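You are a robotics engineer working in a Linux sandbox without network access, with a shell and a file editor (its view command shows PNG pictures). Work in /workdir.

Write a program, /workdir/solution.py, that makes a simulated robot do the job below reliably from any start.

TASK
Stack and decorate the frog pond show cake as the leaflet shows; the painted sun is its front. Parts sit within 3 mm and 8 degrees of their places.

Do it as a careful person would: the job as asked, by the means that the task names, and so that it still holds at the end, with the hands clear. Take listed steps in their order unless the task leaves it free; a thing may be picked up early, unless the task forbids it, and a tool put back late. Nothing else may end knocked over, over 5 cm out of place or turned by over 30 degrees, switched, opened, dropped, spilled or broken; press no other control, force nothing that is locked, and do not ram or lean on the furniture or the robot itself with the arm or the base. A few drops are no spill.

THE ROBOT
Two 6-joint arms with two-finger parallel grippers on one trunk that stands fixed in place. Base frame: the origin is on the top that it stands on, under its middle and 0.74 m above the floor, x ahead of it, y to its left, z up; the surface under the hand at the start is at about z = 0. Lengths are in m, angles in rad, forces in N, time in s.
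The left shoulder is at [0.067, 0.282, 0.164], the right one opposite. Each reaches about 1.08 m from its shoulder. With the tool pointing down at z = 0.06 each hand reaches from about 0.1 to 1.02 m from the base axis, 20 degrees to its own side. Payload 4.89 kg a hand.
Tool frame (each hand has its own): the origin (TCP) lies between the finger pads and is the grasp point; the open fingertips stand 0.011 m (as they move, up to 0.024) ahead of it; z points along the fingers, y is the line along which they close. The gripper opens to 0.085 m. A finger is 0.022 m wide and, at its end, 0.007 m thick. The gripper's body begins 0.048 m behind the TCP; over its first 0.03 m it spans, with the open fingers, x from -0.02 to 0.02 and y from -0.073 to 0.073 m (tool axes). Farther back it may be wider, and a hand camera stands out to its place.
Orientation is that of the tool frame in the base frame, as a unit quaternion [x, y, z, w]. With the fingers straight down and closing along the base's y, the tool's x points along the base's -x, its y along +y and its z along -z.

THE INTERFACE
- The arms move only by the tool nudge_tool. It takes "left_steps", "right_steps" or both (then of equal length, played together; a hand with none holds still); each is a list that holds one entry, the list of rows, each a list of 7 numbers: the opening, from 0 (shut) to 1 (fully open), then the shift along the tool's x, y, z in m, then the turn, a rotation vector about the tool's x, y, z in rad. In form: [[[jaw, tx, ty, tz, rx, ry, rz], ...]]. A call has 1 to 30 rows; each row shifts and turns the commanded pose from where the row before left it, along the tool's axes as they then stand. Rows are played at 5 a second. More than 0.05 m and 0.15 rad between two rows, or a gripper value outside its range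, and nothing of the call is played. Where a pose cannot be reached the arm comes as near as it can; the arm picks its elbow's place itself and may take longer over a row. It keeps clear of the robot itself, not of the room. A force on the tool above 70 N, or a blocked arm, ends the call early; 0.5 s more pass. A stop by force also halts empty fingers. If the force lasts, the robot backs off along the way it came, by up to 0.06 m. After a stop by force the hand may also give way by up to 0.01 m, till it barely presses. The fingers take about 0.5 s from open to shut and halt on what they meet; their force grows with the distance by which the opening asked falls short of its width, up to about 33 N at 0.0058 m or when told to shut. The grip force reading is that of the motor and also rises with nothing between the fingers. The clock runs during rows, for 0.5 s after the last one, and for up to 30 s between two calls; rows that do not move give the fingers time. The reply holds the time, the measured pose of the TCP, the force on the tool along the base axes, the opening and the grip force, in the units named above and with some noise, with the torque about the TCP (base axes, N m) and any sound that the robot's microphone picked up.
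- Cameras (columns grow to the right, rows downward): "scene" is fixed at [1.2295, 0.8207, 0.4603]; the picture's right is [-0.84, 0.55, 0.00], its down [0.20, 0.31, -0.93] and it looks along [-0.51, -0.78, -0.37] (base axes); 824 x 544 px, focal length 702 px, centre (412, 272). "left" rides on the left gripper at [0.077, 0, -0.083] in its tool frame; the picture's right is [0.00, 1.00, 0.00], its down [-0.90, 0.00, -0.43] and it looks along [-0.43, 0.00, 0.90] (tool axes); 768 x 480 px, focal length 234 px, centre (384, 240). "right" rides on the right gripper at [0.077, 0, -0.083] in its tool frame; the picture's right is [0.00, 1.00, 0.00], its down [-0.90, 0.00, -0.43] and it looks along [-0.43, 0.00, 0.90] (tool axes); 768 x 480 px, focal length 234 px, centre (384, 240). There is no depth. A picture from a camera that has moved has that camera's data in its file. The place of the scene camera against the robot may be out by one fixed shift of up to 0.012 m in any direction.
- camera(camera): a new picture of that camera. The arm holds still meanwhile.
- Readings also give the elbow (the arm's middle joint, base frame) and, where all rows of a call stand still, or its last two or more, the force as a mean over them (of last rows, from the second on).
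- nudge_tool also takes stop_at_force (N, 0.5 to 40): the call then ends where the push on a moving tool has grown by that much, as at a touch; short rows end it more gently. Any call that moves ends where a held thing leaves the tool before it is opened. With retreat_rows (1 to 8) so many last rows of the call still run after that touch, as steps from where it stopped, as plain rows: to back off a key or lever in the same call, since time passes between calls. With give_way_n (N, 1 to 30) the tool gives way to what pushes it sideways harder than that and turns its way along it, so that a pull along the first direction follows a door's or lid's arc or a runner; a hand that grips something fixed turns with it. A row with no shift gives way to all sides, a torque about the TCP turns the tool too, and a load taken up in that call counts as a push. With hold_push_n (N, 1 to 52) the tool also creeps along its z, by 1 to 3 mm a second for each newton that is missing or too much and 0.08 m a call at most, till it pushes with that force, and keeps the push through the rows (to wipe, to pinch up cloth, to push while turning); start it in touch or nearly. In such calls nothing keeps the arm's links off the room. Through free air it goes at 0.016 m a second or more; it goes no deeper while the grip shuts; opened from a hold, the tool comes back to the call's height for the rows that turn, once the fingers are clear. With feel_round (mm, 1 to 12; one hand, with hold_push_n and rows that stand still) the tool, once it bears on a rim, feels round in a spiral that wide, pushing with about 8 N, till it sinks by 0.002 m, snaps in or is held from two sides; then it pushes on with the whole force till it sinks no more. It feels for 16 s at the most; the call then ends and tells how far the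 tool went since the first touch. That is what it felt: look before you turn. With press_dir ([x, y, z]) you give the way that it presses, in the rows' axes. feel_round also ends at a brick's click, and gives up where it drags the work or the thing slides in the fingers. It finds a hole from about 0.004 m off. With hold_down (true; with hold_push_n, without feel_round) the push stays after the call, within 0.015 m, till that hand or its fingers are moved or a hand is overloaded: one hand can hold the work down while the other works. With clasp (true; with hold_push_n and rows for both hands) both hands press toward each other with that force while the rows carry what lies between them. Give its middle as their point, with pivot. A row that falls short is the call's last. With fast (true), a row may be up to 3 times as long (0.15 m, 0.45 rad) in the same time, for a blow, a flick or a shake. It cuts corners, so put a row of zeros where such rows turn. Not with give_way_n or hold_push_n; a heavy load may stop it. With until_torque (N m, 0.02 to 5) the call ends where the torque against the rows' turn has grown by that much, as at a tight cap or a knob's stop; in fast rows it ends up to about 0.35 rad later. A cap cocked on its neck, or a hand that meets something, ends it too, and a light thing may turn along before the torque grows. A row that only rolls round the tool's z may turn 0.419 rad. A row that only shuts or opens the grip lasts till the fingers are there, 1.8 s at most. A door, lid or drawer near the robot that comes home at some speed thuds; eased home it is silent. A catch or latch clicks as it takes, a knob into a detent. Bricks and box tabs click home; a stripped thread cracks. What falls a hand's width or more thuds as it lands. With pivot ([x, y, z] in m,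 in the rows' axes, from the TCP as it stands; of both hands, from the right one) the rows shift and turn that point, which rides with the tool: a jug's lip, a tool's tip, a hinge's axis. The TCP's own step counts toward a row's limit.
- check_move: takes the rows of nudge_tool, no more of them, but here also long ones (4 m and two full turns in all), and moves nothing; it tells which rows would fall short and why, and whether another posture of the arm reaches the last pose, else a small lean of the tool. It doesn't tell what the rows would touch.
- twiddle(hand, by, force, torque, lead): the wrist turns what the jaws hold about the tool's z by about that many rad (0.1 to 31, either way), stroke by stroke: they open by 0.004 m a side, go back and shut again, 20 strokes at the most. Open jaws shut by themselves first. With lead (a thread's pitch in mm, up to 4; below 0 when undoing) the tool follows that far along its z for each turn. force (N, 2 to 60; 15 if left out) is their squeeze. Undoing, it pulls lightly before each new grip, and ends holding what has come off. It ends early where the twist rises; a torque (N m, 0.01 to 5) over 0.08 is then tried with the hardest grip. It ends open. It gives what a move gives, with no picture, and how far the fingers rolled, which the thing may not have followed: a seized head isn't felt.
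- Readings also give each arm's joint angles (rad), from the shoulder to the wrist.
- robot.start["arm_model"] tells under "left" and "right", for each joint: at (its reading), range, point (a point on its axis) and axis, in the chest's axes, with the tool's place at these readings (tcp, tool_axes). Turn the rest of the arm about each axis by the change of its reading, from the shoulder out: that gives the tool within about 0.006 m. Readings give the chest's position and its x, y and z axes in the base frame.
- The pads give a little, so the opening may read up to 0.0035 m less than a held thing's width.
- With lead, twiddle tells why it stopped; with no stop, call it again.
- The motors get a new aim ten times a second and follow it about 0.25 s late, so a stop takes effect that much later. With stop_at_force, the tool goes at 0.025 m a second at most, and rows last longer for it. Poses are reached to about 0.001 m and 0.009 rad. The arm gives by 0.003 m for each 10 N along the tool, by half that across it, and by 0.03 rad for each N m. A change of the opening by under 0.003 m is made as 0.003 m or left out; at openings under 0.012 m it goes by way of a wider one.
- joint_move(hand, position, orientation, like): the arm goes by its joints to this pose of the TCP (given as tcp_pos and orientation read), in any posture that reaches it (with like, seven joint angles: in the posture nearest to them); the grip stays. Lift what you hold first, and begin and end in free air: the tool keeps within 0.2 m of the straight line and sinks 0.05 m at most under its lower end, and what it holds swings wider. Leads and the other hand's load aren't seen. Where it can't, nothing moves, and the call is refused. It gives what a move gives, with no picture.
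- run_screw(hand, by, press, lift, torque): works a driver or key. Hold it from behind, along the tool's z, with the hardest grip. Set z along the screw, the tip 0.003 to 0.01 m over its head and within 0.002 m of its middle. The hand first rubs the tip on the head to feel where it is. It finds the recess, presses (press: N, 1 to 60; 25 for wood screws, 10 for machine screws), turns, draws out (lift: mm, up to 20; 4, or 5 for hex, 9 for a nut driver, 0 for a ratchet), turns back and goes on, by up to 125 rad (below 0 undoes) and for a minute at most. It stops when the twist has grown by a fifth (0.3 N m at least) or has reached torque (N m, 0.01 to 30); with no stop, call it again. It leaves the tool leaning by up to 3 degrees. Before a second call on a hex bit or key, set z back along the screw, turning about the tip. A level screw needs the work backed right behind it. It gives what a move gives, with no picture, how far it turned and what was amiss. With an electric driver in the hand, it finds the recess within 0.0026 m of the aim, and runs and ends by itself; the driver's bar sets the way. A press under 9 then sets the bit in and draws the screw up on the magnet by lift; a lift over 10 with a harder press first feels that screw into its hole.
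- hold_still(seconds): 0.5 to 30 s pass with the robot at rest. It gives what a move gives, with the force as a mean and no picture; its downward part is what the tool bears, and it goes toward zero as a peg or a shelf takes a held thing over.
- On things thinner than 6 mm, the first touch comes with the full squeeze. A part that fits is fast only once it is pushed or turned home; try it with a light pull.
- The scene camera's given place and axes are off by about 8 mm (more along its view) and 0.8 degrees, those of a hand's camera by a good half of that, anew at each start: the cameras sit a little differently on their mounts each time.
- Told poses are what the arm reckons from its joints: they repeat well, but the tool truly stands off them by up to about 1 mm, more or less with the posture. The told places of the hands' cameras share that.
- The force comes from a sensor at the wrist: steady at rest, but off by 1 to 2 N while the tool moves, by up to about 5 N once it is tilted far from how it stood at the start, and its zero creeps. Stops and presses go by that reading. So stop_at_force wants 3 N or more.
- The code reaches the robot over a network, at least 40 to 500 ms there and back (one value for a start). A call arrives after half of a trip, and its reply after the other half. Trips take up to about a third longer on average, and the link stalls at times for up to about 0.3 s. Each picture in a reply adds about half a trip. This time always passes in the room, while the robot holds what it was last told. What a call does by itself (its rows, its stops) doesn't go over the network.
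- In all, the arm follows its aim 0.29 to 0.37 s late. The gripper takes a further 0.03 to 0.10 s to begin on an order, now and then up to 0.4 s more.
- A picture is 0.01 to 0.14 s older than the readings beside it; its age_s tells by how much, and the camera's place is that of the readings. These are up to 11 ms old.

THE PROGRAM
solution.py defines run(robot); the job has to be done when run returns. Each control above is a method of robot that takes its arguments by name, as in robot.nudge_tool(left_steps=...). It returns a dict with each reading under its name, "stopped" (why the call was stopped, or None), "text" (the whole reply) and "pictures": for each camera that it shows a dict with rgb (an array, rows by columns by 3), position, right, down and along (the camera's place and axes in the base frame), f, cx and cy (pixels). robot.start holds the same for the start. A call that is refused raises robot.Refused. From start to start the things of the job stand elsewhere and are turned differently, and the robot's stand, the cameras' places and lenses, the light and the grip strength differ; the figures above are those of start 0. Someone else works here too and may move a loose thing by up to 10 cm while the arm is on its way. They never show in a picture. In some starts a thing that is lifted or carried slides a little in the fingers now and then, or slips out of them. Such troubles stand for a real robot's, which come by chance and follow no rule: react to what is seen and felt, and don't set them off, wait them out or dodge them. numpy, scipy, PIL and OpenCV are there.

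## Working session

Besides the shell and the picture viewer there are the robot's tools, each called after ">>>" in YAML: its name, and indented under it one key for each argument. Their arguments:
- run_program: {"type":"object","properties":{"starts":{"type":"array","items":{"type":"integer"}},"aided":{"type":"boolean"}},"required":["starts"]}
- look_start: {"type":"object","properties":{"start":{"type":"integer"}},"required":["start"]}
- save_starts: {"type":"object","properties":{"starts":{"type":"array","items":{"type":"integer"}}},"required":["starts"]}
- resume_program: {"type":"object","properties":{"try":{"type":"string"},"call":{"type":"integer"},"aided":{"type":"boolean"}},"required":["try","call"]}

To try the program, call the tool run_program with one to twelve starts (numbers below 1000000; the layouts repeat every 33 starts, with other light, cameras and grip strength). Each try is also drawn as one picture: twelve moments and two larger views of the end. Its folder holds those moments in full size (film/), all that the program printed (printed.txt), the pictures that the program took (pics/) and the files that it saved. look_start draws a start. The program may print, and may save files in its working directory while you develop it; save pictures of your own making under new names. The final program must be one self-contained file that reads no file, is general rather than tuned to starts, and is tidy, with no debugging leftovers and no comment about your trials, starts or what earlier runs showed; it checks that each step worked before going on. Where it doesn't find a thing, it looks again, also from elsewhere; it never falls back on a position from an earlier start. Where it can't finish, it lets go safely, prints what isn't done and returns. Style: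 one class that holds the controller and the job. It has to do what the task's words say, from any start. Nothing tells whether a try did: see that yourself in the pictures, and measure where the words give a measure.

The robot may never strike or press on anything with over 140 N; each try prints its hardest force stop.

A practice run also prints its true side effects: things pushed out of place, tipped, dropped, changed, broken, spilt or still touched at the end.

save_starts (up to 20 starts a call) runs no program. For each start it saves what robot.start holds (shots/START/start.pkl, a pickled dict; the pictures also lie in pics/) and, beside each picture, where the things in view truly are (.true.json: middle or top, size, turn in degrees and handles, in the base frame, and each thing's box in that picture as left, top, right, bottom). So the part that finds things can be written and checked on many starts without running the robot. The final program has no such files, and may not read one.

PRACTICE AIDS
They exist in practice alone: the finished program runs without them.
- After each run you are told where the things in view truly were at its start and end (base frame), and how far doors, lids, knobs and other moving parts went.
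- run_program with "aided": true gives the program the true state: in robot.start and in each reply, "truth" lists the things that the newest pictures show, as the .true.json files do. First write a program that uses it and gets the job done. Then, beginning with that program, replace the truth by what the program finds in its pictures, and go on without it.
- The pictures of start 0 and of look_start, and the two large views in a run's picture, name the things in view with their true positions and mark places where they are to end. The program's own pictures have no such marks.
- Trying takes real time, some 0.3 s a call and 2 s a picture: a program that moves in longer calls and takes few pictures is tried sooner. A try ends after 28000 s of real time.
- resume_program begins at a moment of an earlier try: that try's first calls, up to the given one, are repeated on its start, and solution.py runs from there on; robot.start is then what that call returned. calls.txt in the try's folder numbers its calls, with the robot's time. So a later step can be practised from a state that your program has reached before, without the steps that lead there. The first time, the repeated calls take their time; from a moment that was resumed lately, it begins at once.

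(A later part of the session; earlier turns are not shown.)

```bash
cd /workdir/dev; cat src/60_motion.py
```

```text
# ---------------------------------------------------------------- the controller

GOOD_PLAN = 3.5
WIDE, NARROW, TIGHT = (0.028, 0.028), (0.012, 0.012), (0.012, 0.005)  # margins round the hand and the arm


class Setback(Exception):
    """A step did not work out."""


class CakeBuilder:
    """Drives both arms through the leaflet's steps."""

    def __init__(self, robot):
        self.robot = robot
        self.reading = robot.start
        self.opening = {hand: OPEN for hand in HANDS}
        self.mount = {hand: np.eye(4) for hand in HANDS}
        self.offset = {hand: np.zeros(3) for hand in HANDS}
        self.held = {hand: None for hand in HANDS}
        self.cake = self.table = self.leaflet = None
        self.boards, self.parts = [], []
        self.mishaps = {hand: [] for hand in HANDS}
        self.marks = CAKE_HOLES
        self.last_seen = self.picked_at = None
        self.unseen = 0
        self.fine = False

    # ------------------------------------------------------------ readings

    def tool(self, hand):
        return pose(self.reading[hand + "_tcp_pos"] + self.offset[hand],
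                    Rotation.from_quat(self.reading[hand + "_orientation"]).as_matrix())

    def gap(self, hand):
        return self.reading[hand + "_finger_gap"]

    def force(self, hand):
        return np.array(self.reading.get(hand + "_mean force", self.reading[hand + "_force"]))

    def look(self, hand):
        """A new view from a hand's camera, with the gripper masked out."""
        view = view_of(self.robot.camera(camera=hand)["pictures"][hand])
        view.told = shifted(view.told, self.offset[hand])
        view.frame = view.told @ self.mount[hand]
        for block in gripper_blocks(self.gap(hand))[:9]:
            paint(view.free, project(view, carry(self.tool(hand), block_points(block, False))), 0)
        view.free = cv2.erode(view.free, np.ones((5, 5)))
        return view

    # ------------------------------------------------------------ the model of the table

    def barriers(self):
        """The wall at the table's right end, the laden side table at its near left corner, and the leaflet."""
        if self.leaflet is None:
            return []
        foot, width, height = self.leaflet.frame, LEAFLET_SIZE[0] / 2 + self.leaflet.doubt, LEAFLET_SIZE[1] / 2
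        return [solid(self.table.frame @ pose((-self.table.half[0] - 0.1, 0, 0.5)), (0.1, 1.2, 1.0), ALL_COLOURS),
                solid(self.table.frame @ pose((*self.table.half + (0.16, 0.3), 0)), (0.3, 0.3, 0.125), ALL_COLOURS),
                solid(sheet_of(foot) @ pose(Z * height), (0.004, width, height), ALL_COLOURS),
                solid(foot @ pose((-0.098, 0, 0)), (0.098, width, 0.004), ALL_COLOURS),
                solid(foot @ pose((-0.135, 0, 0.03)), (0.045, 0.135, 0.03), ALL_COLOURS)]

    def supports(self):
        """The table, the cake and the boards, each with the colours it may be mistaken for."""
        if self.leaflet is None:
            return []

        def slab(frame, half, top, thickness, colours=(), at=(0, 0)):
            return solid(frame @ pose((*at, top - thickness / 2)), (*half, thickness / 2), colours)

        cake = self.cake.frame
        bodies = [slab(self.table.frame, self.table.half - 0.014, 0, 0.1),
                  slab(cake, [DRUM_RADIUS], 0.01 - CAKE_TOP, 0.01, ("white", "teal")),
                  slab(cake, [CAKE_RADIUS + 0.002], -0.0004, CAKE_TOP, ALL_COLOURS),
                  slab(cake, [CAKE_RADIUS - 0.008], -0.0002, 0.02, ("teal",))]
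        bodies += [slab(cake, [radius], 0, 0.02, ("green", "yellow", "teal"), (x, y)) for x, y, _, radius in BANK]
        for board in self.boards:
            bodies += [slab(board.frame, board.half, -0.0002, board.frame[2, 3], ("brown", "yellow")),
                       slab(board.frame, np.subtract(board.half, 0.004), 0, 0.02, ("yellow",))]
        return bodies

    def bodies(self, *without):
        """All solids but those of the parts named and of the parts in hand."""
        left_out = [id(part) for part in (*without, *self.held.values())]
        return self.barriers() + self.supports() + [
            body for part in self.parts if id(part) not in left_out for body in hull_of(part.kind, part.frame)]

    def ground(self, point):
        """The height of the table, board, drum, cake or stacked tier under a point."""
        bodies = self.supports() + [body for part in self.parts if part.placed and not part.kind.bore
                                    for body in hull_of(part.kind, part.frame)]
        start = point + Z * 0.02
        return max(0.0, start[2] - min(entry(body, start, -Z[None], 0)[0] for body in bodies))

    def ground_of(self, part):
        return self.ground(carry(part.frame, Z * part.kind.seen_at))

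    def hand_balls(self, opening, part_kind=None, in_hand=None):
        balls = gripper_balls(round(opening / MM))
        return np.vstack([balls, balls_at(in_hand, part_kind.balls)]) if part_kind else balls

    def present_balls(self, hand):
        """The gripper as it is, with what it holds, in the tool's frame."""
        part = self.held[hand]
        return self.hand_balls(self.gap(hand), *((part.kind, part.in_hand) if part else ()))

    def crowding(self, hand, tools, balls, solids, least=0.7 * MM):
        """A cost for how near the hand and arm come to solids in some poses; infinite if too near."""
        cost = 0.0
        for tool in tools:
            joints = joints_for(hand, tool)
            if joints is None:
                return np.inf
            near_hand = (clearances(balls_at(tool, balls), solids, least + 0.011) - least) / 0.011
            if near_hand.min() < 0:
                return np.inf
            near_arm = (clearances(arm_at(hand, joints)[1], solids, 0.05) - 0.005) / 0.045
            if near_arm.min() < 0:
                return np.inf
            shunned = sum(3 * np.exp(-((joints[:len(bad)] - bad) ** 2).sum() / 0.06) for bad in self.mishaps[hand])
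            cramped = sum(((1 - near) ** 2).sum() + 22 * max(0.14 - near.min(), 0) for near in (near_hand, near_arm))
            cost = max(cost, strain(hand, joints) + cramped + shunned)
        return cost

    def shun(self, hand, tool, count=6):
        """Make postures dearer whose first few joints stand as in this one, since something went wrong in it."""
        joints = joints_for(hand, tool, slack=True)
        self.mishaps[hand] += [joints[:count]] if joints is not None else []

    # ------------------------------------------------------------ moving

    def play(self, hand, poses, still=2, **options):
        """Move the tool through poses, slowly with a load, then stand for some rows; returns why it stopped, if so."""
        poses, pace = list(poses), (0.0225, 0.0675) if self.held[hand] else ()
        while True:
            here, rows = self.tool(hand), []
            while poses and len(rows) < 30 - still:
                steps = line(here, poses[0], *pace) or [here]
                change, here = inverse(here) @ steps[0], steps[0]
                rows.append([*change[:3, 3], *turn_of(change[:3, :3])])
                if len(steps) == 1:
                    poses.pop(0)
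            rows += [[0] * 6] * (0 if poses else still)
            jaw = min(self.opening[hand] / OPEN, 1)
            try:
                self.reading = self.robot.nudge_tool(
                    **{hand + "_steps": [[[float(value) for value in (jaw, *row)] for row in rows]]}, **options)
            except self.robot.Refused as refusal:
                raise Setback(f"a move was refused: {refusal}") from refusal
            if self.reading["stopped"] or not poses:
                return self.reading["stopped"]

    def move(self, hand, poses, **options):
        """Like play, where nothing is to be touched."""
        stopped = self.play(hand, poses, **options)
        if stopped:
            self.shun(hand, self.tool(hand))
            raise Setback(f"the {hand} hand was stopped: {stopped}")

    def shift(self, hand, way, step=0.012, **options):
        self.move(hand, line(self.tool(hand), shifted(self.tool(hand), way), step), **options)

    def settle(self, hand, goal, tolerance=0.25 * MM, **options):
        """Go straight to a pose near by, and take out what is left of the error."""
        for _ in range(3):
            error = inverse(self.tool(hand)) @ goal
            if np.linalg.norm(error[:3, 3]) < tolerance and np.linalg.norm(turn_of(error[:3, :3])) < 25 * tolerance:
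                break
            self.move(hand, line(self.tool(hand), goal, 0.015), **options)

    def set_opening(self, hand, opening):
        self.opening[hand] = opening
        self.move(hand, [], still=4)

    def room_for(self, hand):
        """A function from an arm's posture to its tool's pose and the room round its hand and round its arm."""
        other = OTHER[hand]
        solids = packed(self.bodies() + arm_solids(other, joints_for(other, self.tool(other), slack=True)))
        balls = self.present_balls(hand)

        def room(joints):
            tool, arm = arm_at(hand, joints)
            return tool, np.array([clearances(balls_at(tool, balls), solids, 0.03).min(),
                                   clearances(arm, solids, 0.03).min()])

        return room

    def route(self, hand, origin, goal, margins):
        """The lowest way between two poses that keeps one of some margins, as a list of poses; or None."""
        start, end, room = joints_for(hand, origin, slack=True), joints_for(hand, goal), self.room_for(hand)
        if start is None or end is None:
            return None
        ends = [room(start), room(end)]
        short = np.linalg.norm((ends[0][0] - ends[1][0])[:2, 3]) < 0.1
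        for wanted in margins:
            for height in (0.0, 0.1, 0.16, 0.21, 0.26, 0.32, 0.38, 0.45)[2 * (not short):]:
                way = []
                for joints in joint_path([start, raised(hand, start, height), raised(hand, end, height), end]):
                    tool, free = room(joints)
                    needed = np.min([wanted] + [
                        had + 0.15 * np.linalg.norm((tool - at)[:3, 3]) for at, had in ends], axis=0)
                    if (free < needed - MM).any() or not within_limits(joints, slack=True):
                        break
                    way.append(tool)
                else:
                    return thinned(ends[0][0], way[:-1] + [goal])
        return None

    def exits(self, hand, tool):
        """A pose, and some in more open air that a clear straight way joins to it."""
        yield tool
        room, back, start = self.room_for(hand), -tool[:3, 2], joints_for(hand, tool, slack=True)
        needed = np.minimum(room(start)[1] - MM, (0.004, NARROW[1]))
        for distance, forward in ((0.1, 0), (0.1, 0.35), (0.05, 0.1), (0.18, 0)):
            for way in (Z, back, back + Z, *(2 * Z + side for side in (X, -X, Y, -Y))):
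                end = pose(tool[:3, 3] + unit(way) * distance, turn(forward * level(start[0] - np.pi / 2)) @ tool[:3, :3])
                postures = (joints_for(hand, step) for step in line(tool, end, 0.008))
                if all(joints is not None and (room(joints)[1] >= needed).all() for joints in postures):
                    yield end
                    break

    def way_to(self, hand, goal):
        """Poses that lead clear to a goal, by stops in the open where there is no direct route; or None."""
        here = self.tool(hand)
        if joints_for(hand, goal) is None or joints_for(hand, here, slack=True) is None:
            return None
        for margins, by in product(([WIDE, NARROW], [TIGHT]), ([], [self.parking(hand)])):
            for stops in ([out, *by, into] for out in self.exits(hand, here) for into in self.exits(hand, goal)):
                legs = [self.route(hand, *leg, margins) for leg in zip(stops, stops[1:])]
                if all(legs):
                    return line(here, stops[0], 0.02) + sum(legs, []) + line(stops[-1], goal, 0.02)
        self.shun(hand, goal, 3)
        return None

    def follow(self, hand, goal):
        way = self.way_to(hand, goal)
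        if way is None:
            raise Setback(f"the {hand} hand has no clear way")
        self.move(hand, way)
        if np.linalg.norm((self.tool(hand) - goal)[:3, 3]) > 0.01:
            raise Setback(f"the {hand} hand fell short")

    def travel(self, hand, goal):
        """Go to a pose by a clear way, with the other arm out of it."""
        other = OTHER[hand]
        if np.linalg.norm((self.tool(other) - self.parking(other))[:3, 3]) > 0.03:
            self.follow(other, self.parking(other))
        self.follow(hand, goal)

    @staticmethod
    def parking(hand):
        return pose((0.4, 0.42, 0.42) if hand == "left" else (0.37, -0.28, 0.42), pointing_down(0))

    def vantage(self, hand, point, yaws=(0, 0.5, -0.5), tilt=np.zeros(3), distance=0.2):
        """A clear pose from which a hand's camera sees a point, or None."""
        balls, solids = self.present_balls(hand), packed(self.bodies())
        bearing = np.arctan2(point[1] - HANDS[hand] * 0.28, point[0])
        ray = SIGHT_PAST_LOAD if self.held[hand] else BEST_SIGHT
        for extra in (0, 0.04, 0.08, 0.14):
            for forward in (0, 0.25, 0.5):
                for yaw in yaws:
                    rotation = turn(tilt - forward * level(bearing + np.pi / 2)) @ pointing_down(bearing + yaw)
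                    tool = pose(point - rotation @ (CAMERA_IN_TOOL + (distance + extra) * ray), rotation)
                    if tool[2, 3] > 0.125 and self.crowding(hand, [tool], balls, solids, 0.02) < 1.2:
                        return tool
        return None

    def look_at(self, hand, point, **options):
        """A list with a view of a point; empty if the hand can not get one."""
        tool = self.vantage(hand, np.asarray(point, float), **options)
        if tool is None:
            return []
        self.travel(hand, tool)
        return [self.look(hand)]
```

```bash
cd /workdir/dev; sed -n 1,290p src/80_job.py
```

```text
    # ------------------------------------------------------------ planning a grip

    def pick_cost(self, hand, handle, tool, solids):
        """The cost of closing the hand on a handle in a pose, and the opening to come with."""
        for price, gap in enumerate(PICK_GAPS if tool[2, 2] < -0.28 else ()):
            cost = self.crowding(hand, [tool, backed(tool, 0.02), backed(tool, HOVER)],
                                 self.hand_balls(handle.width + gap), solids)
            if cost < np.inf:
                cost += 0.3 * self.crowding(hand, [tool, shifted(tool, Z * LIFT)], self.hand_balls(handle.width), solids)
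                across = max(0, HANDS[hand] * (self.cake.frame[1, 3] - tool[1, 3]) - 0.08)
                cost += 0.05 * np.linalg.norm(turn_of(self.tool(hand)[:3, :3].T @ tool[:3, :3]))
                return cost + 3 * price + 15 * across + 4 * abs(tool[2, 1]), handle.width + gap
        return np.inf, OPEN

    def place_cost(self, hand, site, seat, in_hand, solids, spare=0.0):
        """The cost of putting a held part into a seat, and how far short of home it is let go."""
        home, balls = seat @ inverse(in_hand), self.hand_balls(site.handle.width + RELEASE_GAP)
        above = shifted(home, Z * (site.depth + HOVER + 6 * spare))
        if home[2, 2] < -0.28 and joints_for(hand, above) is not None:
            pegged = bool(site.depth and site.kind.bore)
            least = standoff(site.kind, in_hand) if pegged else 0
            for short in (least, site.depth / 2) if pegged and least < site.depth / 2 else (least,):
                tool = shifted(home, Z * short)
                cost = self.crowding(hand, [tool, backed(tool, 0.02), backed(tool, HOVER), above],
                                     balls, solids, spare - 0.5 * MM)
                if cost < np.inf and short <= 0.75 * site.depth:
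                    return site.price + cost + 100 * short, short
        return np.inf, 0

    def plan(self, hand, part, sites, limit=np.inf):
        """The cheapest grip that takes a part to one of some sites at less than a limit, or None."""
        part_kind, handle, solids, seats = part.kind, sites[0].handle, packed(self.bodies(part)), seats_of(sites)
        fingers, hull = self.hand_balls(handle.width + PICK_GAPS[1]), packed(hull_of(part_kind, np.eye(4)))
        best, least_place, place_costs = None, 0.0, []
        for effort, *grip in FINE_GRIPS if self.fine else handle.grips:
            if effort + least_place >= limit:
                break
            straight, places = grip_on(handle, *grip), {}
            if (sites[0].depth and standoff(part_kind, straight) > part_kind.peg / 2
                    or clearances(balls_at(inverse(straight), fingers), hull, 0.01).min() < MM):
                continue
            for spin in grip_spins(part, self.fine):
                tool = part.frame @ inverse(spun(straight, spin))
                in_hand = straight if part_kind.round and part_kind.bore else spun(straight, spin)
                cost, opening = self.pick_cost(hand, handle, tool, solids)
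                for site, seat in seats if effort + cost + least_place < limit else ():
                    key = ((seat @ inverse(in_hand)).round(3) + 0.0).tobytes()
                    if key not in places:
                        places[key] = self.place_cost(hand, site, seat, in_hand, solids, 1.2 * MM)[0]
                    if effort + cost + places[key] < limit:
                        limit = effort + cost + places[key]
                        best = Record(cost=limit, tool=tool, opening=opening, in_hand=in_hand, hand=hand, part=part,
                                      sites=sites, widths=handle.width + np.array((-4, 1.6)) * MM,
                                      again=lambda: self.plan(hand, part, sites))
                if places and in_hand is straight and min(places.values()) == np.inf:
                    break
            place_costs += places.values()
            least_place = max(min(place_costs) - 0.8, 0) if best else 0
        return best

    def board_sites(self, part_kind):
        """The free holes in the boards that fit a kind of part."""
        sites = [site_for(part_kind, board, hole, board.holes)
                 for board in self.boards for hole in board.holes if hole[3] == part_kind.bore]
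        bodies = [body for part in self.loose() for body in hull_of(part.kind, part.frame)]
        return [site for site in sites
                if all(distance_to(body, carry(site.base.frame @ site.seat, Z * (site.depth + 0.008))) > 0.025
                       for body in bodies)]

    def roomy_spots(self, part):
        """Some points over the table with much room round them, near a part."""
        points = self.cake.frame[:3, 3] * (1, 0, 0) + [
            (x, y, 0.02) for x in np.arange(-0.21, 0.19, 0.03) for y in np.arange(-0.48, 0.61, 0.03)]
        points = points[points[:, 0] > 0.48]
        edge = (self.table.half - np.abs(carry(inverse(self.table.frame), points)[:, :2])).min(1)
        room = np.min([edge - 0.05] + [distance_to(body, points) for body in self.bodies(part)
                                       if body.frame[2, 3] > -0.04], axis=0)
        for _ in range(5):
            best = np.argmax(np.minimum(room, 0.09) - 0.03 * np.linalg.norm(points - part.frame[:3, 3], axis=1))
            if room[best] > part.kind.radius + 0.01:
                yield points[best]
            room[np.linalg.norm(points - points[best], axis=1) < 0.1] = -1

    def retake_cost(self, part_kind, seat, solids):
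        """The cost of taking a part from a seat with the hand leaning toward its head."""
        lean = max(angle_between(Z, seat[:3, 2]) - np.pi / 4, 0)
        grips = [spun(grip_on(part_kind.handle, way * lean, 0, 1), spin) for way in (-1, 1) for spin in (0, np.pi)]
        return min(self.pick_cost(hand, part_kind.handle, shifted(seat, Z * 0.02) @ inverse(grip), solids)[0]
                   for hand in HANDS for grip in grips)

    def table_sites(self, part, tilt, handle):
        """Places on the table, easy to take a part from, where it may be laid at a tilt or else as it lies."""
        part_kind, solids = part.kind, packed(self.bodies(part))
        rotation = part.frame[:3, :3] if tilt is None else turn(Y * np.radians(tilt))
        spins = (0,) if tilt is None else (0, np.pi) if part_kind.round else SPINS
        seats = [pose(spot, turn(Z * yaw) @ rotation) @ pose(-part_kind.middle)
                 for spot in self.roomy_spots(part) for yaw in SPINS[::2]]
        seats = [shifted(seat, Z * (LAY_HEIGHT - carry(seat, part_kind.balls[:, :3])[:, 2].min())) for seat in seats]
        costs = [self.retake_cost(part_kind, seat, solids) for seat in seats]
        return [Record(kind=part_kind, base=Record(frame=np.eye(4)), seat=seats[index], marks=(), depth=0,
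                       handle=handle, price=costs[index], spins=spins)
                for index in np.argsort(costs) if costs[index] < 4]

    def targets(self, part, sites):
        """Where a part may be taken, each with a price: to its sites, or to a rest where it can be gripped anew."""
        part_kind = part.kind
        yield 0, lambda: sites
        yield 22 if upright(part.frame) else 2.5, lambda: self.board_sites(part_kind)
        if not part_kind.bore:
            yield 30, lambda: self.table_sites(part, 0, part_kind.handle)
        elif part.frame[2, 2] > -0.9:
            yield 30 if upright(part.frame) else 10, lambda: self.table_sites(part, part_kind.lying[0], part_kind.handle)
            if not upright(part.frame):
                yield 18, lambda: self.table_sites(part, part_kind.lying[0], PEG_HANDLE)
        else:
            yield 3, lambda: self.table_sites(part, 75, PEG_HANDLE)
            yield 5, lambda: self.table_sites(part, 85, PEG_HANDLE)
            yield 14, lambda: self.table_sites(part, 180, PEG_HANDLE)

    def choose(self, sites):
        """The plan for the next part; those that have fallen over come first, while there is room on the cake."""
        parts = sorted((part for part in self.loose() if part.kind is sites[0].kind), key=lambda part: part.frame[1, 3])
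        for standing in (False, True):
            best = None
            options = [(*target, part) for part in parts if upright(part.frame) == standing
                       for target in self.targets(part, sites)]
            for price, find_sites, part in sorted(options, key=lambda option: option[0]):
                if best and best.cost < max(price + 1, GOOD_PLAN):
                    break
                targets = find_sites()
                for hand in self.hands_for(part.frame[:3, 3]):
                    if targets and not (best and best.cost < price + GOOD_PLAN):
                        plan = self.plan(hand, part, targets, best.cost - price if best else np.inf)
                        if plan:
                            best, plan.cost = plan, plan.cost + price
            if best:
                return best
        return None

    # ------------------------------------------------------------ when there is no grip

    def unblock(self, sites):
        """A plan where there was none: by a closer look, finer grips, more room for the arm, or a plain grab."""
        part_kind = sites[0].kind
        for part in self.loose():
            if part.kind is part_kind:
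                point = carry(part.frame, part_kind.middle)
                views = [view for yaws in ((0.9, 0.4, 0), (-0.9, -0.4, 1.6))
                         for view in self.look_at(self.hands_for(point)[0], point, yaws=yaws, distance=0.17)]
                if views and not self.refit(part, views):
                    self.forget(part)
                    raise Setback(f"the {part_kind.name} is not where it was")
        plan = self.last_resort(sites)
        if plan is None and self.move_leaflet(sites):
            plan = self.last_resort(sites)
        if plan is None:
            raise Setback(f"no {part_kind.name} can be found and gripped")
        return plan

    def last_resort(self, sites):
        """A plan by plain grips, by finely graded ones or else by a grab; or None."""
        for self.fine in (False, True):
            plan = self.choose(sites)
            if plan:
                return plan
        plans = [self.plan_grab(hand, part) for part in self.loose() if part.kind is sites[0].kind for hand in HANDS]
        return min(filter(None, plans), key=lambda plan: plan.cost, default=None)

    def plan_grab(self, hand, part):
        """The cheapest grab that just moves a part into the open, or None."""
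        solids, handle = packed(self.bodies(part)), Record(width=0.06)
        spots = [site for site in self.table_sites(part, None, handle)
                 if np.linalg.norm((site.seat - part.frame)[:2, 3]) > 0.06]
        grabs = [(*self.pick_cost(hand, Record(width=width), tool, solids), tool, width)
                 for tool, width in grabs_at(part, self.ground_of(part))]
        for cost, opening, tool, handle.width in sorted(grabs, key=lambda grab: grab[0] + 100 * grab[3]):
            in_hand = inverse(tool) @ part.frame
            if cost < np.inf and any(self.place_cost(hand, *option, in_hand, solids, 1.2 * MM)[0] < np.inf
                                     for option in seats_of(spots)):
                return Record(cost=cost, tool=tool, opening=opening, in_hand=in_hand, hand=hand, part=part,
                              sites=spots, widths=(0.002, OPEN), again=lambda: self.plan_grab(hand, part))
        return None

    def move_leaflet(self, sites):
        """Push the leaflet aside, well within what counts as its place, if an arm then reaches a part."""
        leaflet, foot = self.leaflet, self.leaflet.frame
        things = self.bodies()[len(self.barriers()) + 1:]
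        for hand, (forward, inward) in product(HANDS, ((0.028, 0.028), (0.058, 0.025), (0.02, 0.02))):
            way = foot[:3, :3] @ (forward, -HANDS[hand] * inward, 0)
            goal = pushed(foot, HANDS[hand], way)
            edge = carry(goal, np.linspace(-Y, Y, 60) * LEAFLET_SIZE[0] / 2 + Z * 0.005)
            if (np.linalg.norm((goal - leaflet.home)[:2, 3]) < 0.04
                    and min(distance_to(body, edge).min() for body in things) > 0.012):
                start = self.beside_leaflet(hand, way)
                leaflet.frame = goal
                helps = start is not None and self.last_resort(sites)
                leaflet.frame = foot
                if helps:
                    self.push_leaflet(hand, start, way)
                    return True
        return False

    def beside_leaflet(self, hand, way):
        """A pose with the shut fingers just short of the leaflet's side edge, low down, fit for a push; or None."""
        foot, side, balls = self.leaflet.frame, HANDS[hand], self.hand_balls(0)
        edge = sheet_of(foot) @ pose((0, side * LEAFLET_SIZE[0] / 2, 0.055))
        before, sheet = packed(self.bodies()), packed(self.barriers()[2:3])
        self.leaflet.frame = pushed(foot, side, way + 0.008 * unit(way))
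        after, self.leaflet.frame = packed(self.bodies()), foot
        options = []
        for back, lean, spin in product((0, 0.2, 0.4, 0.6, 0.8), (0.3, 0.5, 0.7, 0.9), SPINS):
            rotation = foot[:3, :3] @ turn(Y * back) @ turn(-X * side * lean) @ pointing_down(spin)
            touching = backed(pose(edge[:3, 3], rotation), tip_reach(0) - 0.015)
            slant = np.arccos(abs(unit(np.cross(edge[:3, 2], rotation[:, 2])) @ unit(way)))
            for short in np.arange(0.014, 0.034, 0.002) if slant < 0.55 else ():
                start = shifted(touching, -short * unit(way))
                if clearances(balls_at(start, balls), sheet, 0.02).min() > 0.006:
                    cost = max(self.crowding(hand, [start, backed(start, 0.03), backed(start, 0.06)], balls, before, 0.004),
                               self.crowding(hand, [shifted(start, way)], balls, after, 0.004))
                    options.append((cost + 3 * slant + 100 * short, start))
                    break
        return next((start for cost, start in sorted(options, key=lambda option: option[0])[:5]
                     if cost < np.inf and self.way_to(hand, backed(start, 0.06))), None)

    def push_leaflet(self, hand, start, way):
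        """Push the leaflet from a pose beside it, and see where it has gone."""
        leaflet, run_up = self.leaflet, 0.008 * unit(way)
        self.set_opening(hand, 0.002)
        self.travel(hand, backed(start, 0.06))
        self.move(hand, line(self.tool(hand), start, 0.012), stop_at_force=8)
        self.play(hand, line(start, shifted(start, run_up + way), 0.005), stop_at_force=15)
        leaflet.frame = pushed(leaflet.frame, HANDS[hand], ((self.tool(hand) - start)[:3, 3] - run_up) * (1, 1, 0))
        clear = shifted(self.tool(hand), -1.5 * run_up)
        self.move(hand, line(self.tool(hand), clear, 0.012) + line(clear, backed(clear, 0.06), 0.012))
        for shift in ((0, 0, 0), (0.06, 0, 0.03), (0.03, -0.1 * HANDS[hand], 0.03)):
            seen = find_leaflet(self.overview(hand, shift), self.table.frame, self.table.half, self.cake.frame)
            if seen and seen.doubt < 0.015:
                leaflet.frame, leaflet.doubt = seen.frame, seen.doubt
                break

    # ------------------------------------------------------------ picking

    def pick(self, plan):
        """Look closely at a plan's part, take it and lift it; returns the plan as it was made anew on the way."""
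        hand, part, name, views = plan.hand, plan.part, plan.part.kind.name, []
        goal = self.vantage(hand, carry(part.frame, part.kind.middle), yaws=(0.9, -0.9, 0), distance=0.17)
        self.opening[hand] = plan.opening
        for _ in range(5):
            if goal is not None:
                self.travel(hand, goal)
                views = views[-2:] + [self.watch(hand)]
                if not self.known(part) or not self.refit(part, views):
                    self.forget(part)
                    raise Setback(f"the {name} is not where it was")
                if len(self.missing()) > self.unseen:
                    raise Setback("a part has been moved")
            plan = plan.again()
            if plan is None:
                raise Setback(f"there is no grip on the {name}")
            goal, self.opening[hand] = backed(plan.tool, HOVER), plan.opening
            if len(views) > 1 and len(line(self.tool(hand), goal, 0.012, 0.3)) <= 1:
                break
        self.travel(hand, goal)
        self.move(hand, line(goal, plan.tool, 0.012), stop_at_force=10)
        self.settle(hand, plan.tool, 0.5 * MM)
        self.picked_at = self.tool(hand)
        part.in_hand = part.as_picked = shifted(plan.in_hand, (inverse(self.picked_at) @ plan.tool)[:3, 3] * (1, 0, 1))
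        self.held[hand] = part
        self.set_opening(hand, 0)
        if not plan.widths[0] < self.gap(hand) < plan.widths[1]:
            self.release(hand, plan.opening)
            self.forget(part)
            raise Setback(f"what the hand closed on is not as wide as a {name}")
        self.shift(hand, Z * LIFT, still=0)
        if not self.holds(hand):
            raise Setback(f"the {name} was missed")
        return plan

    def holds(self, hand):
        return self.gap(hand) > 0.0015

    def check_grip(self, hand, view, floor=-1.0):
        """Fit the held part's place in the hand to a view; returns how far its tip has moved aside."""
        part, tool = self.held[hand], self.tool(hand)
        part_kind, before = part.kind, tool @ part.in_hand
        windows = self.windows(part, [view], before)
        if likeness(windows, part_kind, before, floor)[1] < 0.2:
            return 0.0
        across, pivot = tool[:3, 1], carry(before, Z * part_kind.handle.height)
        ahead, yaw = unit(np.cross(across, Z)), [(Z, 0.2)] * (not part_kind.round)
```

```bash
cd /workdir/dev; sed -n 290,570p src/80_job.py
```

```text
        ahead, yaw = unit(np.cross(across, Z)), [(Z, 0.2)] * (not part_kind.round)
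        sliding = freedom([(across, 0.0008), (Z, 0.005)], [(ahead, 0.01)] + yaw)
        turning = freedom([(ahead, 0.004), (across, 0.002), (Z, 0.006)], [(across, 0.2), (ahead, 0.03)] + yaw)

        def fitted(start, ways, handicap):
            frame = fit_part(windows, part_kind, start, ways, floor, pivot=pivot)
            return likeness(windows, part_kind, frame, floor)[0] - handicap, frame

        fits = [fitted(shifted(tool @ part.as_picked, -Z * slide), sliding, 3 * slide) for slide in (0, 0.008)]
        if np.abs(part.in_hand - part.as_picked).max() > 0.03:
            fits.append(fitted(before, sliding, 0.04))
        fits.append(fitted(max(fits, key=lambda fit: fit[0])[1], turning, 0.15))
        if max(fit[0] for fit in fits) < part_kind.sure:
            fits += [fitted(pose(pivot, turn(across * angle)) @ pose(-pivot) @ before, turning, 0.18)
                     for angle in (-0.9, -0.6, -0.3, 0.3, 0.6, 0.9)]
        part.score, frame = max(fits, key=lambda fit: fit[0])
        if part.score < 0.8 * part_kind.likeness:
            raise Setback(f"the {part_kind.name} does not show in the hand")
        part.in_hand = inverse(tool) @ frame
        return np.linalg.norm((frame - before)[:2, 3])

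    # ------------------------------------------------------------ placing

    def best_seat(self, hand, sites):
        """The site and the frame on its base that suit the present grip best."""
        part, solids, here = self.held[hand], packed(self.bodies()), self.tool(hand)

        def cost(option):
            tool = option[1] @ inverse(part.in_hand)
            return (self.place_cost(hand, *option, part.in_hand, solids)[0] + 2 * np.linalg.norm((tool - here)[:2, 3])
                    + 0.2 * np.linalg.norm(turn_of(here[:3, :3].T @ tool[:3, :3])))

        for _ in range(6):
            site, seat = min(seats_of(sites), key=cost)
            if cost((site, seat)) == np.inf:
                break
            if self.way_to(hand, hover_pose(site, seat, part.in_hand)):
                return site, inverse(site.base.frame) @ seat
        raise Setback(f"the {part.kind.name} can not be placed with this grip")

    def aim(self, site, view):
        """Correct the frame of a site's base by the holes that a view shows; False if it shows none."""
        frame, found = fit_holes([view], site.base.frame, site.marks, leeway=(0.004, 0.004, 0.0002, 0.003))
        if found and site.base is self.cake:
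            self.move_cake(frame)
        elif found:
            site.base.frame = frame
        return bool(found) or not site.marks

    def aim_from_aside(self, hand, site):
        """Aim with the camera over the site, where the held part does not hide it."""
        for yaws in ((0, 0.5, -0.5), (1.4, -1.4)):
            views = self.look_at(hand, carry(site.base.frame, site.seat[:3, 3] + Z * site.depth), yaws=yaws, distance=0.25)
            self.check_supports(hand, views)
            if any(self.aim(site, view) for view in views):
                return
        raise Setback(f"the place for the {site.kind.name} does not show")

    def put(self, hand, sites):
        """Take the held part to one of some sites, seat it and let go."""
        part, aimed = self.held[hand], False
        if part.kind is MIDDLE_TIER and sites[0].marks:
            self.aim_from_aside(hand, sites[0])
            aimed = True
        for _ in range(6):
            site, seat = self.best_seat(hand, sites)
            self.travel(hand, hover_pose(site, site.base.frame @ seat, part.in_hand))
            view = self.look(hand)
            if not self.holds(hand):
                raise Setback(f"the {part.kind.name} has slipped out")
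            if self.cake_strayed(view):
                self.find_cake_again(hand, view)
                continue
            slid = self.check_grip(hand, view) if site.depth else 0
            if not (aimed or self.aim(site, view)):
                self.aim_from_aside(hand, site)
                aimed = True
            elif slid < 0.003:
                break
        else:
            raise Setback(f"the {part.kind.name} can not be lined up")
        seat = site.base.frame @ seat
        if not site.depth:
            return self.set_down(hand, shifted(seat, -Z * LAY_HEIGHT) @ inverse(part.in_hand))
        cost, short = self.place_cost(hand, site, seat, part.in_hand, packed(self.bodies()), -0.5 * MM)
        if cost == np.inf:
            raise Setback(f"the {part.kind.name} can not be placed with this grip")
        self.insert(hand, seat @ inverse(part.in_hand), site.depth, short)
        part.frame = seat
        self.release(hand)
        self.confirm(hand, part, site)

    def lower(self, hand, height, free):
        """Lower the tool gently to a height, giving way to a hole's mouth; True if it bears on something."""
        for _ in range(4):
            here = self.tool(hand)
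            stopped = self.play(hand, line(here, shifted(here, Z * (height - here[2, 3])), 0.002), still=3, stop_at_force=6)
            if not self.holds(hand):
                raise Setback("the part has slipped out")
            push = self.force(hand) - free
            aside = np.linalg.norm(push[:2])
            if stopped or push[2] < 1.8 or aside < max(0.45 * push[2], 1) or self.tool(hand)[2, 3] < height + 0.0005:
                break
            self.shift(hand, push * (1, 1, 0) * 0.6 * MM / aside)
        return bool(stopped) or push[2] >= 1.8

    def insert(self, hand, home, depth, short):
        """Lower the held part home, or to `short` of it, feeling round for the hole if it does not go in."""
        floor, mouth = home[2, 3], home[2, 3] + depth
        for peck, shift in enumerate(PECKS @ turn(Z * np.arctan2(home[0, 1], home[1, 1]))):
            self.settle(hand, shifted(home, shift + Z * (depth + 0.004)), stop_at_force=7)
            if peck == 0:
                self.move(hand, [], still=3)
                free = self.force(hand)
            if not self.lower(hand, mouth - 0.003, free):
                bears = self.lower(hand, floor + short if short > MM else floor - 0.0015, free)
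                if not bears and short <= MM and not self.lower(hand, floor - 0.009, free):
                    raise Setback("nothing bears the part")
                if self.tool(hand)[2, 3] < floor + max(0.6 * depth, short + MM):
                    return self.check_entry(hand, home, depth) if peck else None
            if peck == 0 and self.tool(hand)[2, 3] > mouth + 0.0025:
                raise Setback("the part bears too early")
            self.shift(hand, Z * (mouth + 0.006 - self.tool(hand)[2, 3]), still=0)
        raise Setback("the hole was not found")

    def check_entry(self, hand, home, depth):
        """Make sure that the held part went in rather than gave way in the fingers."""
        part = self.held[hand]
        if self.check_grip(hand, self.look(hand), (home @ part.in_hand)[2, 3] + depth * bool(part.kind.bore)) > 0.004:
            raise Setback("the part has turned in the hand")

    def set_down(self, hand, goal):
        """Lower the held part till the hand is at a goal or bears on something, and let go."""
        self.settle(hand, shifted(goal, Z * 0.012), MM)
        self.play(hand, line(self.tool(hand), goal, 0.002), stop_at_force=4)
        self.held[hand].frame = self.tool(hand) @ self.held[hand].in_hand
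        self.release(hand)

    def release(self, hand, opening=0.0):
        self.set_opening(hand, max(self.gap(hand) + RELEASE_GAP, opening))
        self.held[hand] = None
        self.shift(hand, -HOVER * self.tool(hand)[:3, 2], 0.015)

    def confirm(self, hand, part, site):
        """Look at a part that has been let go; it is forgotten if it does not show in its site."""
        part_kind, seat = part.kind, part.frame
        floor = seat[2, 3] + site.depth * bool(part_kind.bore)
        ways = freedom([(X, 0.0004), (Y, 0.0004), (Z, 0.004)], [(Z, 0.2)] * (not part_kind.round))
        views = [self.watch(hand)]
        for yaws in ((0.9, -0.9, 0), (-1.4, 1.4), None):
            windows = self.windows(part, views)
            if windows:
                part.frame = fit_part(windows, part_kind, seat, ways, floor)
                part.score, judged = likeness(windows, part_kind, part.frame, floor)
                if part_kind.round and likeness(windows, part_kind, seat, floor)[0] > part.score - 0.08:
                    part.frame = seat
                if self.known(part) and judged > 0.3 and part.score > part_kind.likeness and (
                        yaws is None or site.base is not self.cake or sits_in(part, site)):
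                    return
            if yaws:
                views += self.look_at(hand, carry(seat, part_kind.middle), yaws=yaws)
        self.forget(part)

    # ------------------------------------------------------------ setbacks

    def recover(self):
        """Draw the hands out of whatever they were at, and note a part that has been lost."""
        for hand in HANDS:
            part, tool = self.held[hand], self.tool(hand)
            if part is None and tool[2, 3] > 0.3:
                continue
            away = shifted(tool, Z * LIFT) if part else backed(tool, HOVER)
            cramped = clearances(balls_at(tool, self.present_balls(hand)), packed(self.bodies()), 0.02).min() < 0.015
            self.play(hand, line(tool, away, 0.012) if cramped else [], still=4)
            if part and not self.holds(hand):
                self.held[hand], part.frame = None, tool @ part.in_hand
                self.forget(part)

    def deliver(self, hand, sites):
        """Put the held part into a site; failing that, into a board or back where it was."""
        part = self.held[hand]
        for targets in (sites, sites, sites, self.board_sites(part.kind)):
            if self.held[hand] and targets:
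                try:
                    self.put(hand, targets)
                except Setback as setback:
                    print(f"setback: {setback}")
                    self.shun(hand, self.tool(hand))
                    self.recover()
        self.put_back(hand)

    def put_back(self, hand):
        part = self.held[hand]
        if part:
            self.travel(hand, shifted(self.picked_at, Z * LIFT))
            self.set_down(hand, self.picked_at)
            self.forget(part)

    # ------------------------------------------------------------ the job

    def vacant(self, sites):
        """Those sites that still lack their part; parts that sit in theirs are noted as placed."""
        for site in sites:
            for part in self.loose():
                if part.kind is site.kind and sits_in(part, site):
                    part.placed = site.filled = True
        return [site for site in sites if not site.filled]

    def carry_out(self, plan):
        """Take a part where a plan says; a grip that does not get it onto the cake is shunned."""
        try:
            plan = self.pick(plan)
            self.deliver(plan.hand, plan.sites)
        finally:
            if not any(site.base is self.cake and sits_in(plan.part, site) for site in plan.sites):
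                self.shun(plan.hand, plan.tool)

    def fill(self, sites):
        """Put a part of the right kind into each of some sites."""
        for _ in range(8 + 3 * len(sites)):
            try:
                for hand in HANDS:
                    self.put_back(hand)
                if len(self.missing()) > self.unseen or not any(part.kind is sites[0].kind for part in self.loose()):
                    self.search_again()
                if self.vacant(sites):
                    self.fine = False
                    self.carry_out(self.choose(self.vacant(sites)) or self.unblock(self.vacant(sites)))
            except Setback as setback:
                print(f"setback: {setback}")
                self.recover()
            if not self.vacant(sites):
                return
        raise Setback(f"the {sites[0].kind.name} can not be placed")

    def steps(self):
        """The leaflet's steps, each as its sites and the holes by which the cake is known meanwhile."""
        def sites(part_kind, mouths, marks, spins=SPINS):
            return [site_for(part_kind, self.cake, mouth, marks, spins) for mouth in mouths]

        far_first = sorted(CANDLE_HOLES, key=lambda hole: -carry(self.cake.frame, hole[:3]) @ level(0.4))
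        return [(sites(PILLAR, PILLAR_HOLES, CAKE_HOLES), CAKE_HOLES),
                (sites(PAD, PAD_HOLES, CAKE_HOLES), CAKE_HOLES + PILLAR_TOPS),
                (sites(LILY, LILY_HOLES, CAKE_HOLES), CAKE_HOLES + PILLAR_TOPS),
                (sites(BULRUSH, BULRUSH_HOLES, CAKE_HOLES), CAKE_HOLES + PILLAR_TOPS),
                (sites(MIDDLE_TIER, [(0, 0, PILLAR_TOPS[0][2])], PILLAR_TOPS, SPINS[::6]), PILLAR_TOPS),
                (sites(SMALL_TIER, [DOWEL_TOP], CANDLE_HOLES), CANDLE_HOLES),
                (sites(FROG, [FROG_HOLE], [FROG_HOLE], [0]), CANDLE_HOLES + [FROG_HOLE]),
                *((sites(CANDLE, [hole], CANDLE_HOLES), CANDLE_HOLES) for hole in far_first)]

    def finish(self):
        """Empty both hands and take them out of the way."""
        for hand in HANDS:
            for action in (self.put_back, lambda hand: self.follow(hand, self.parking(hand))):
                try:
                    action(hand)
                except Setback as setback:
                    print(f"setback: {setback}")

    def build(self):
        """Do the whole job, and say what is left undone."""
        try:
            self.survey()
            for sites, self.marks in self.steps():
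                self.fill(sites)
        except Setback as setback:
            print(f"giving up: {setback}")
        self.finish()
        for part_kind, count in STOCK:
            placed = sum(part.placed and part.kind is part_kind for part in self.parts)
            if placed < count:
                print(f"not done: {count - placed} x {part_kind.name}")


def run(robot):
    CakeBuilder(robot).build()
```

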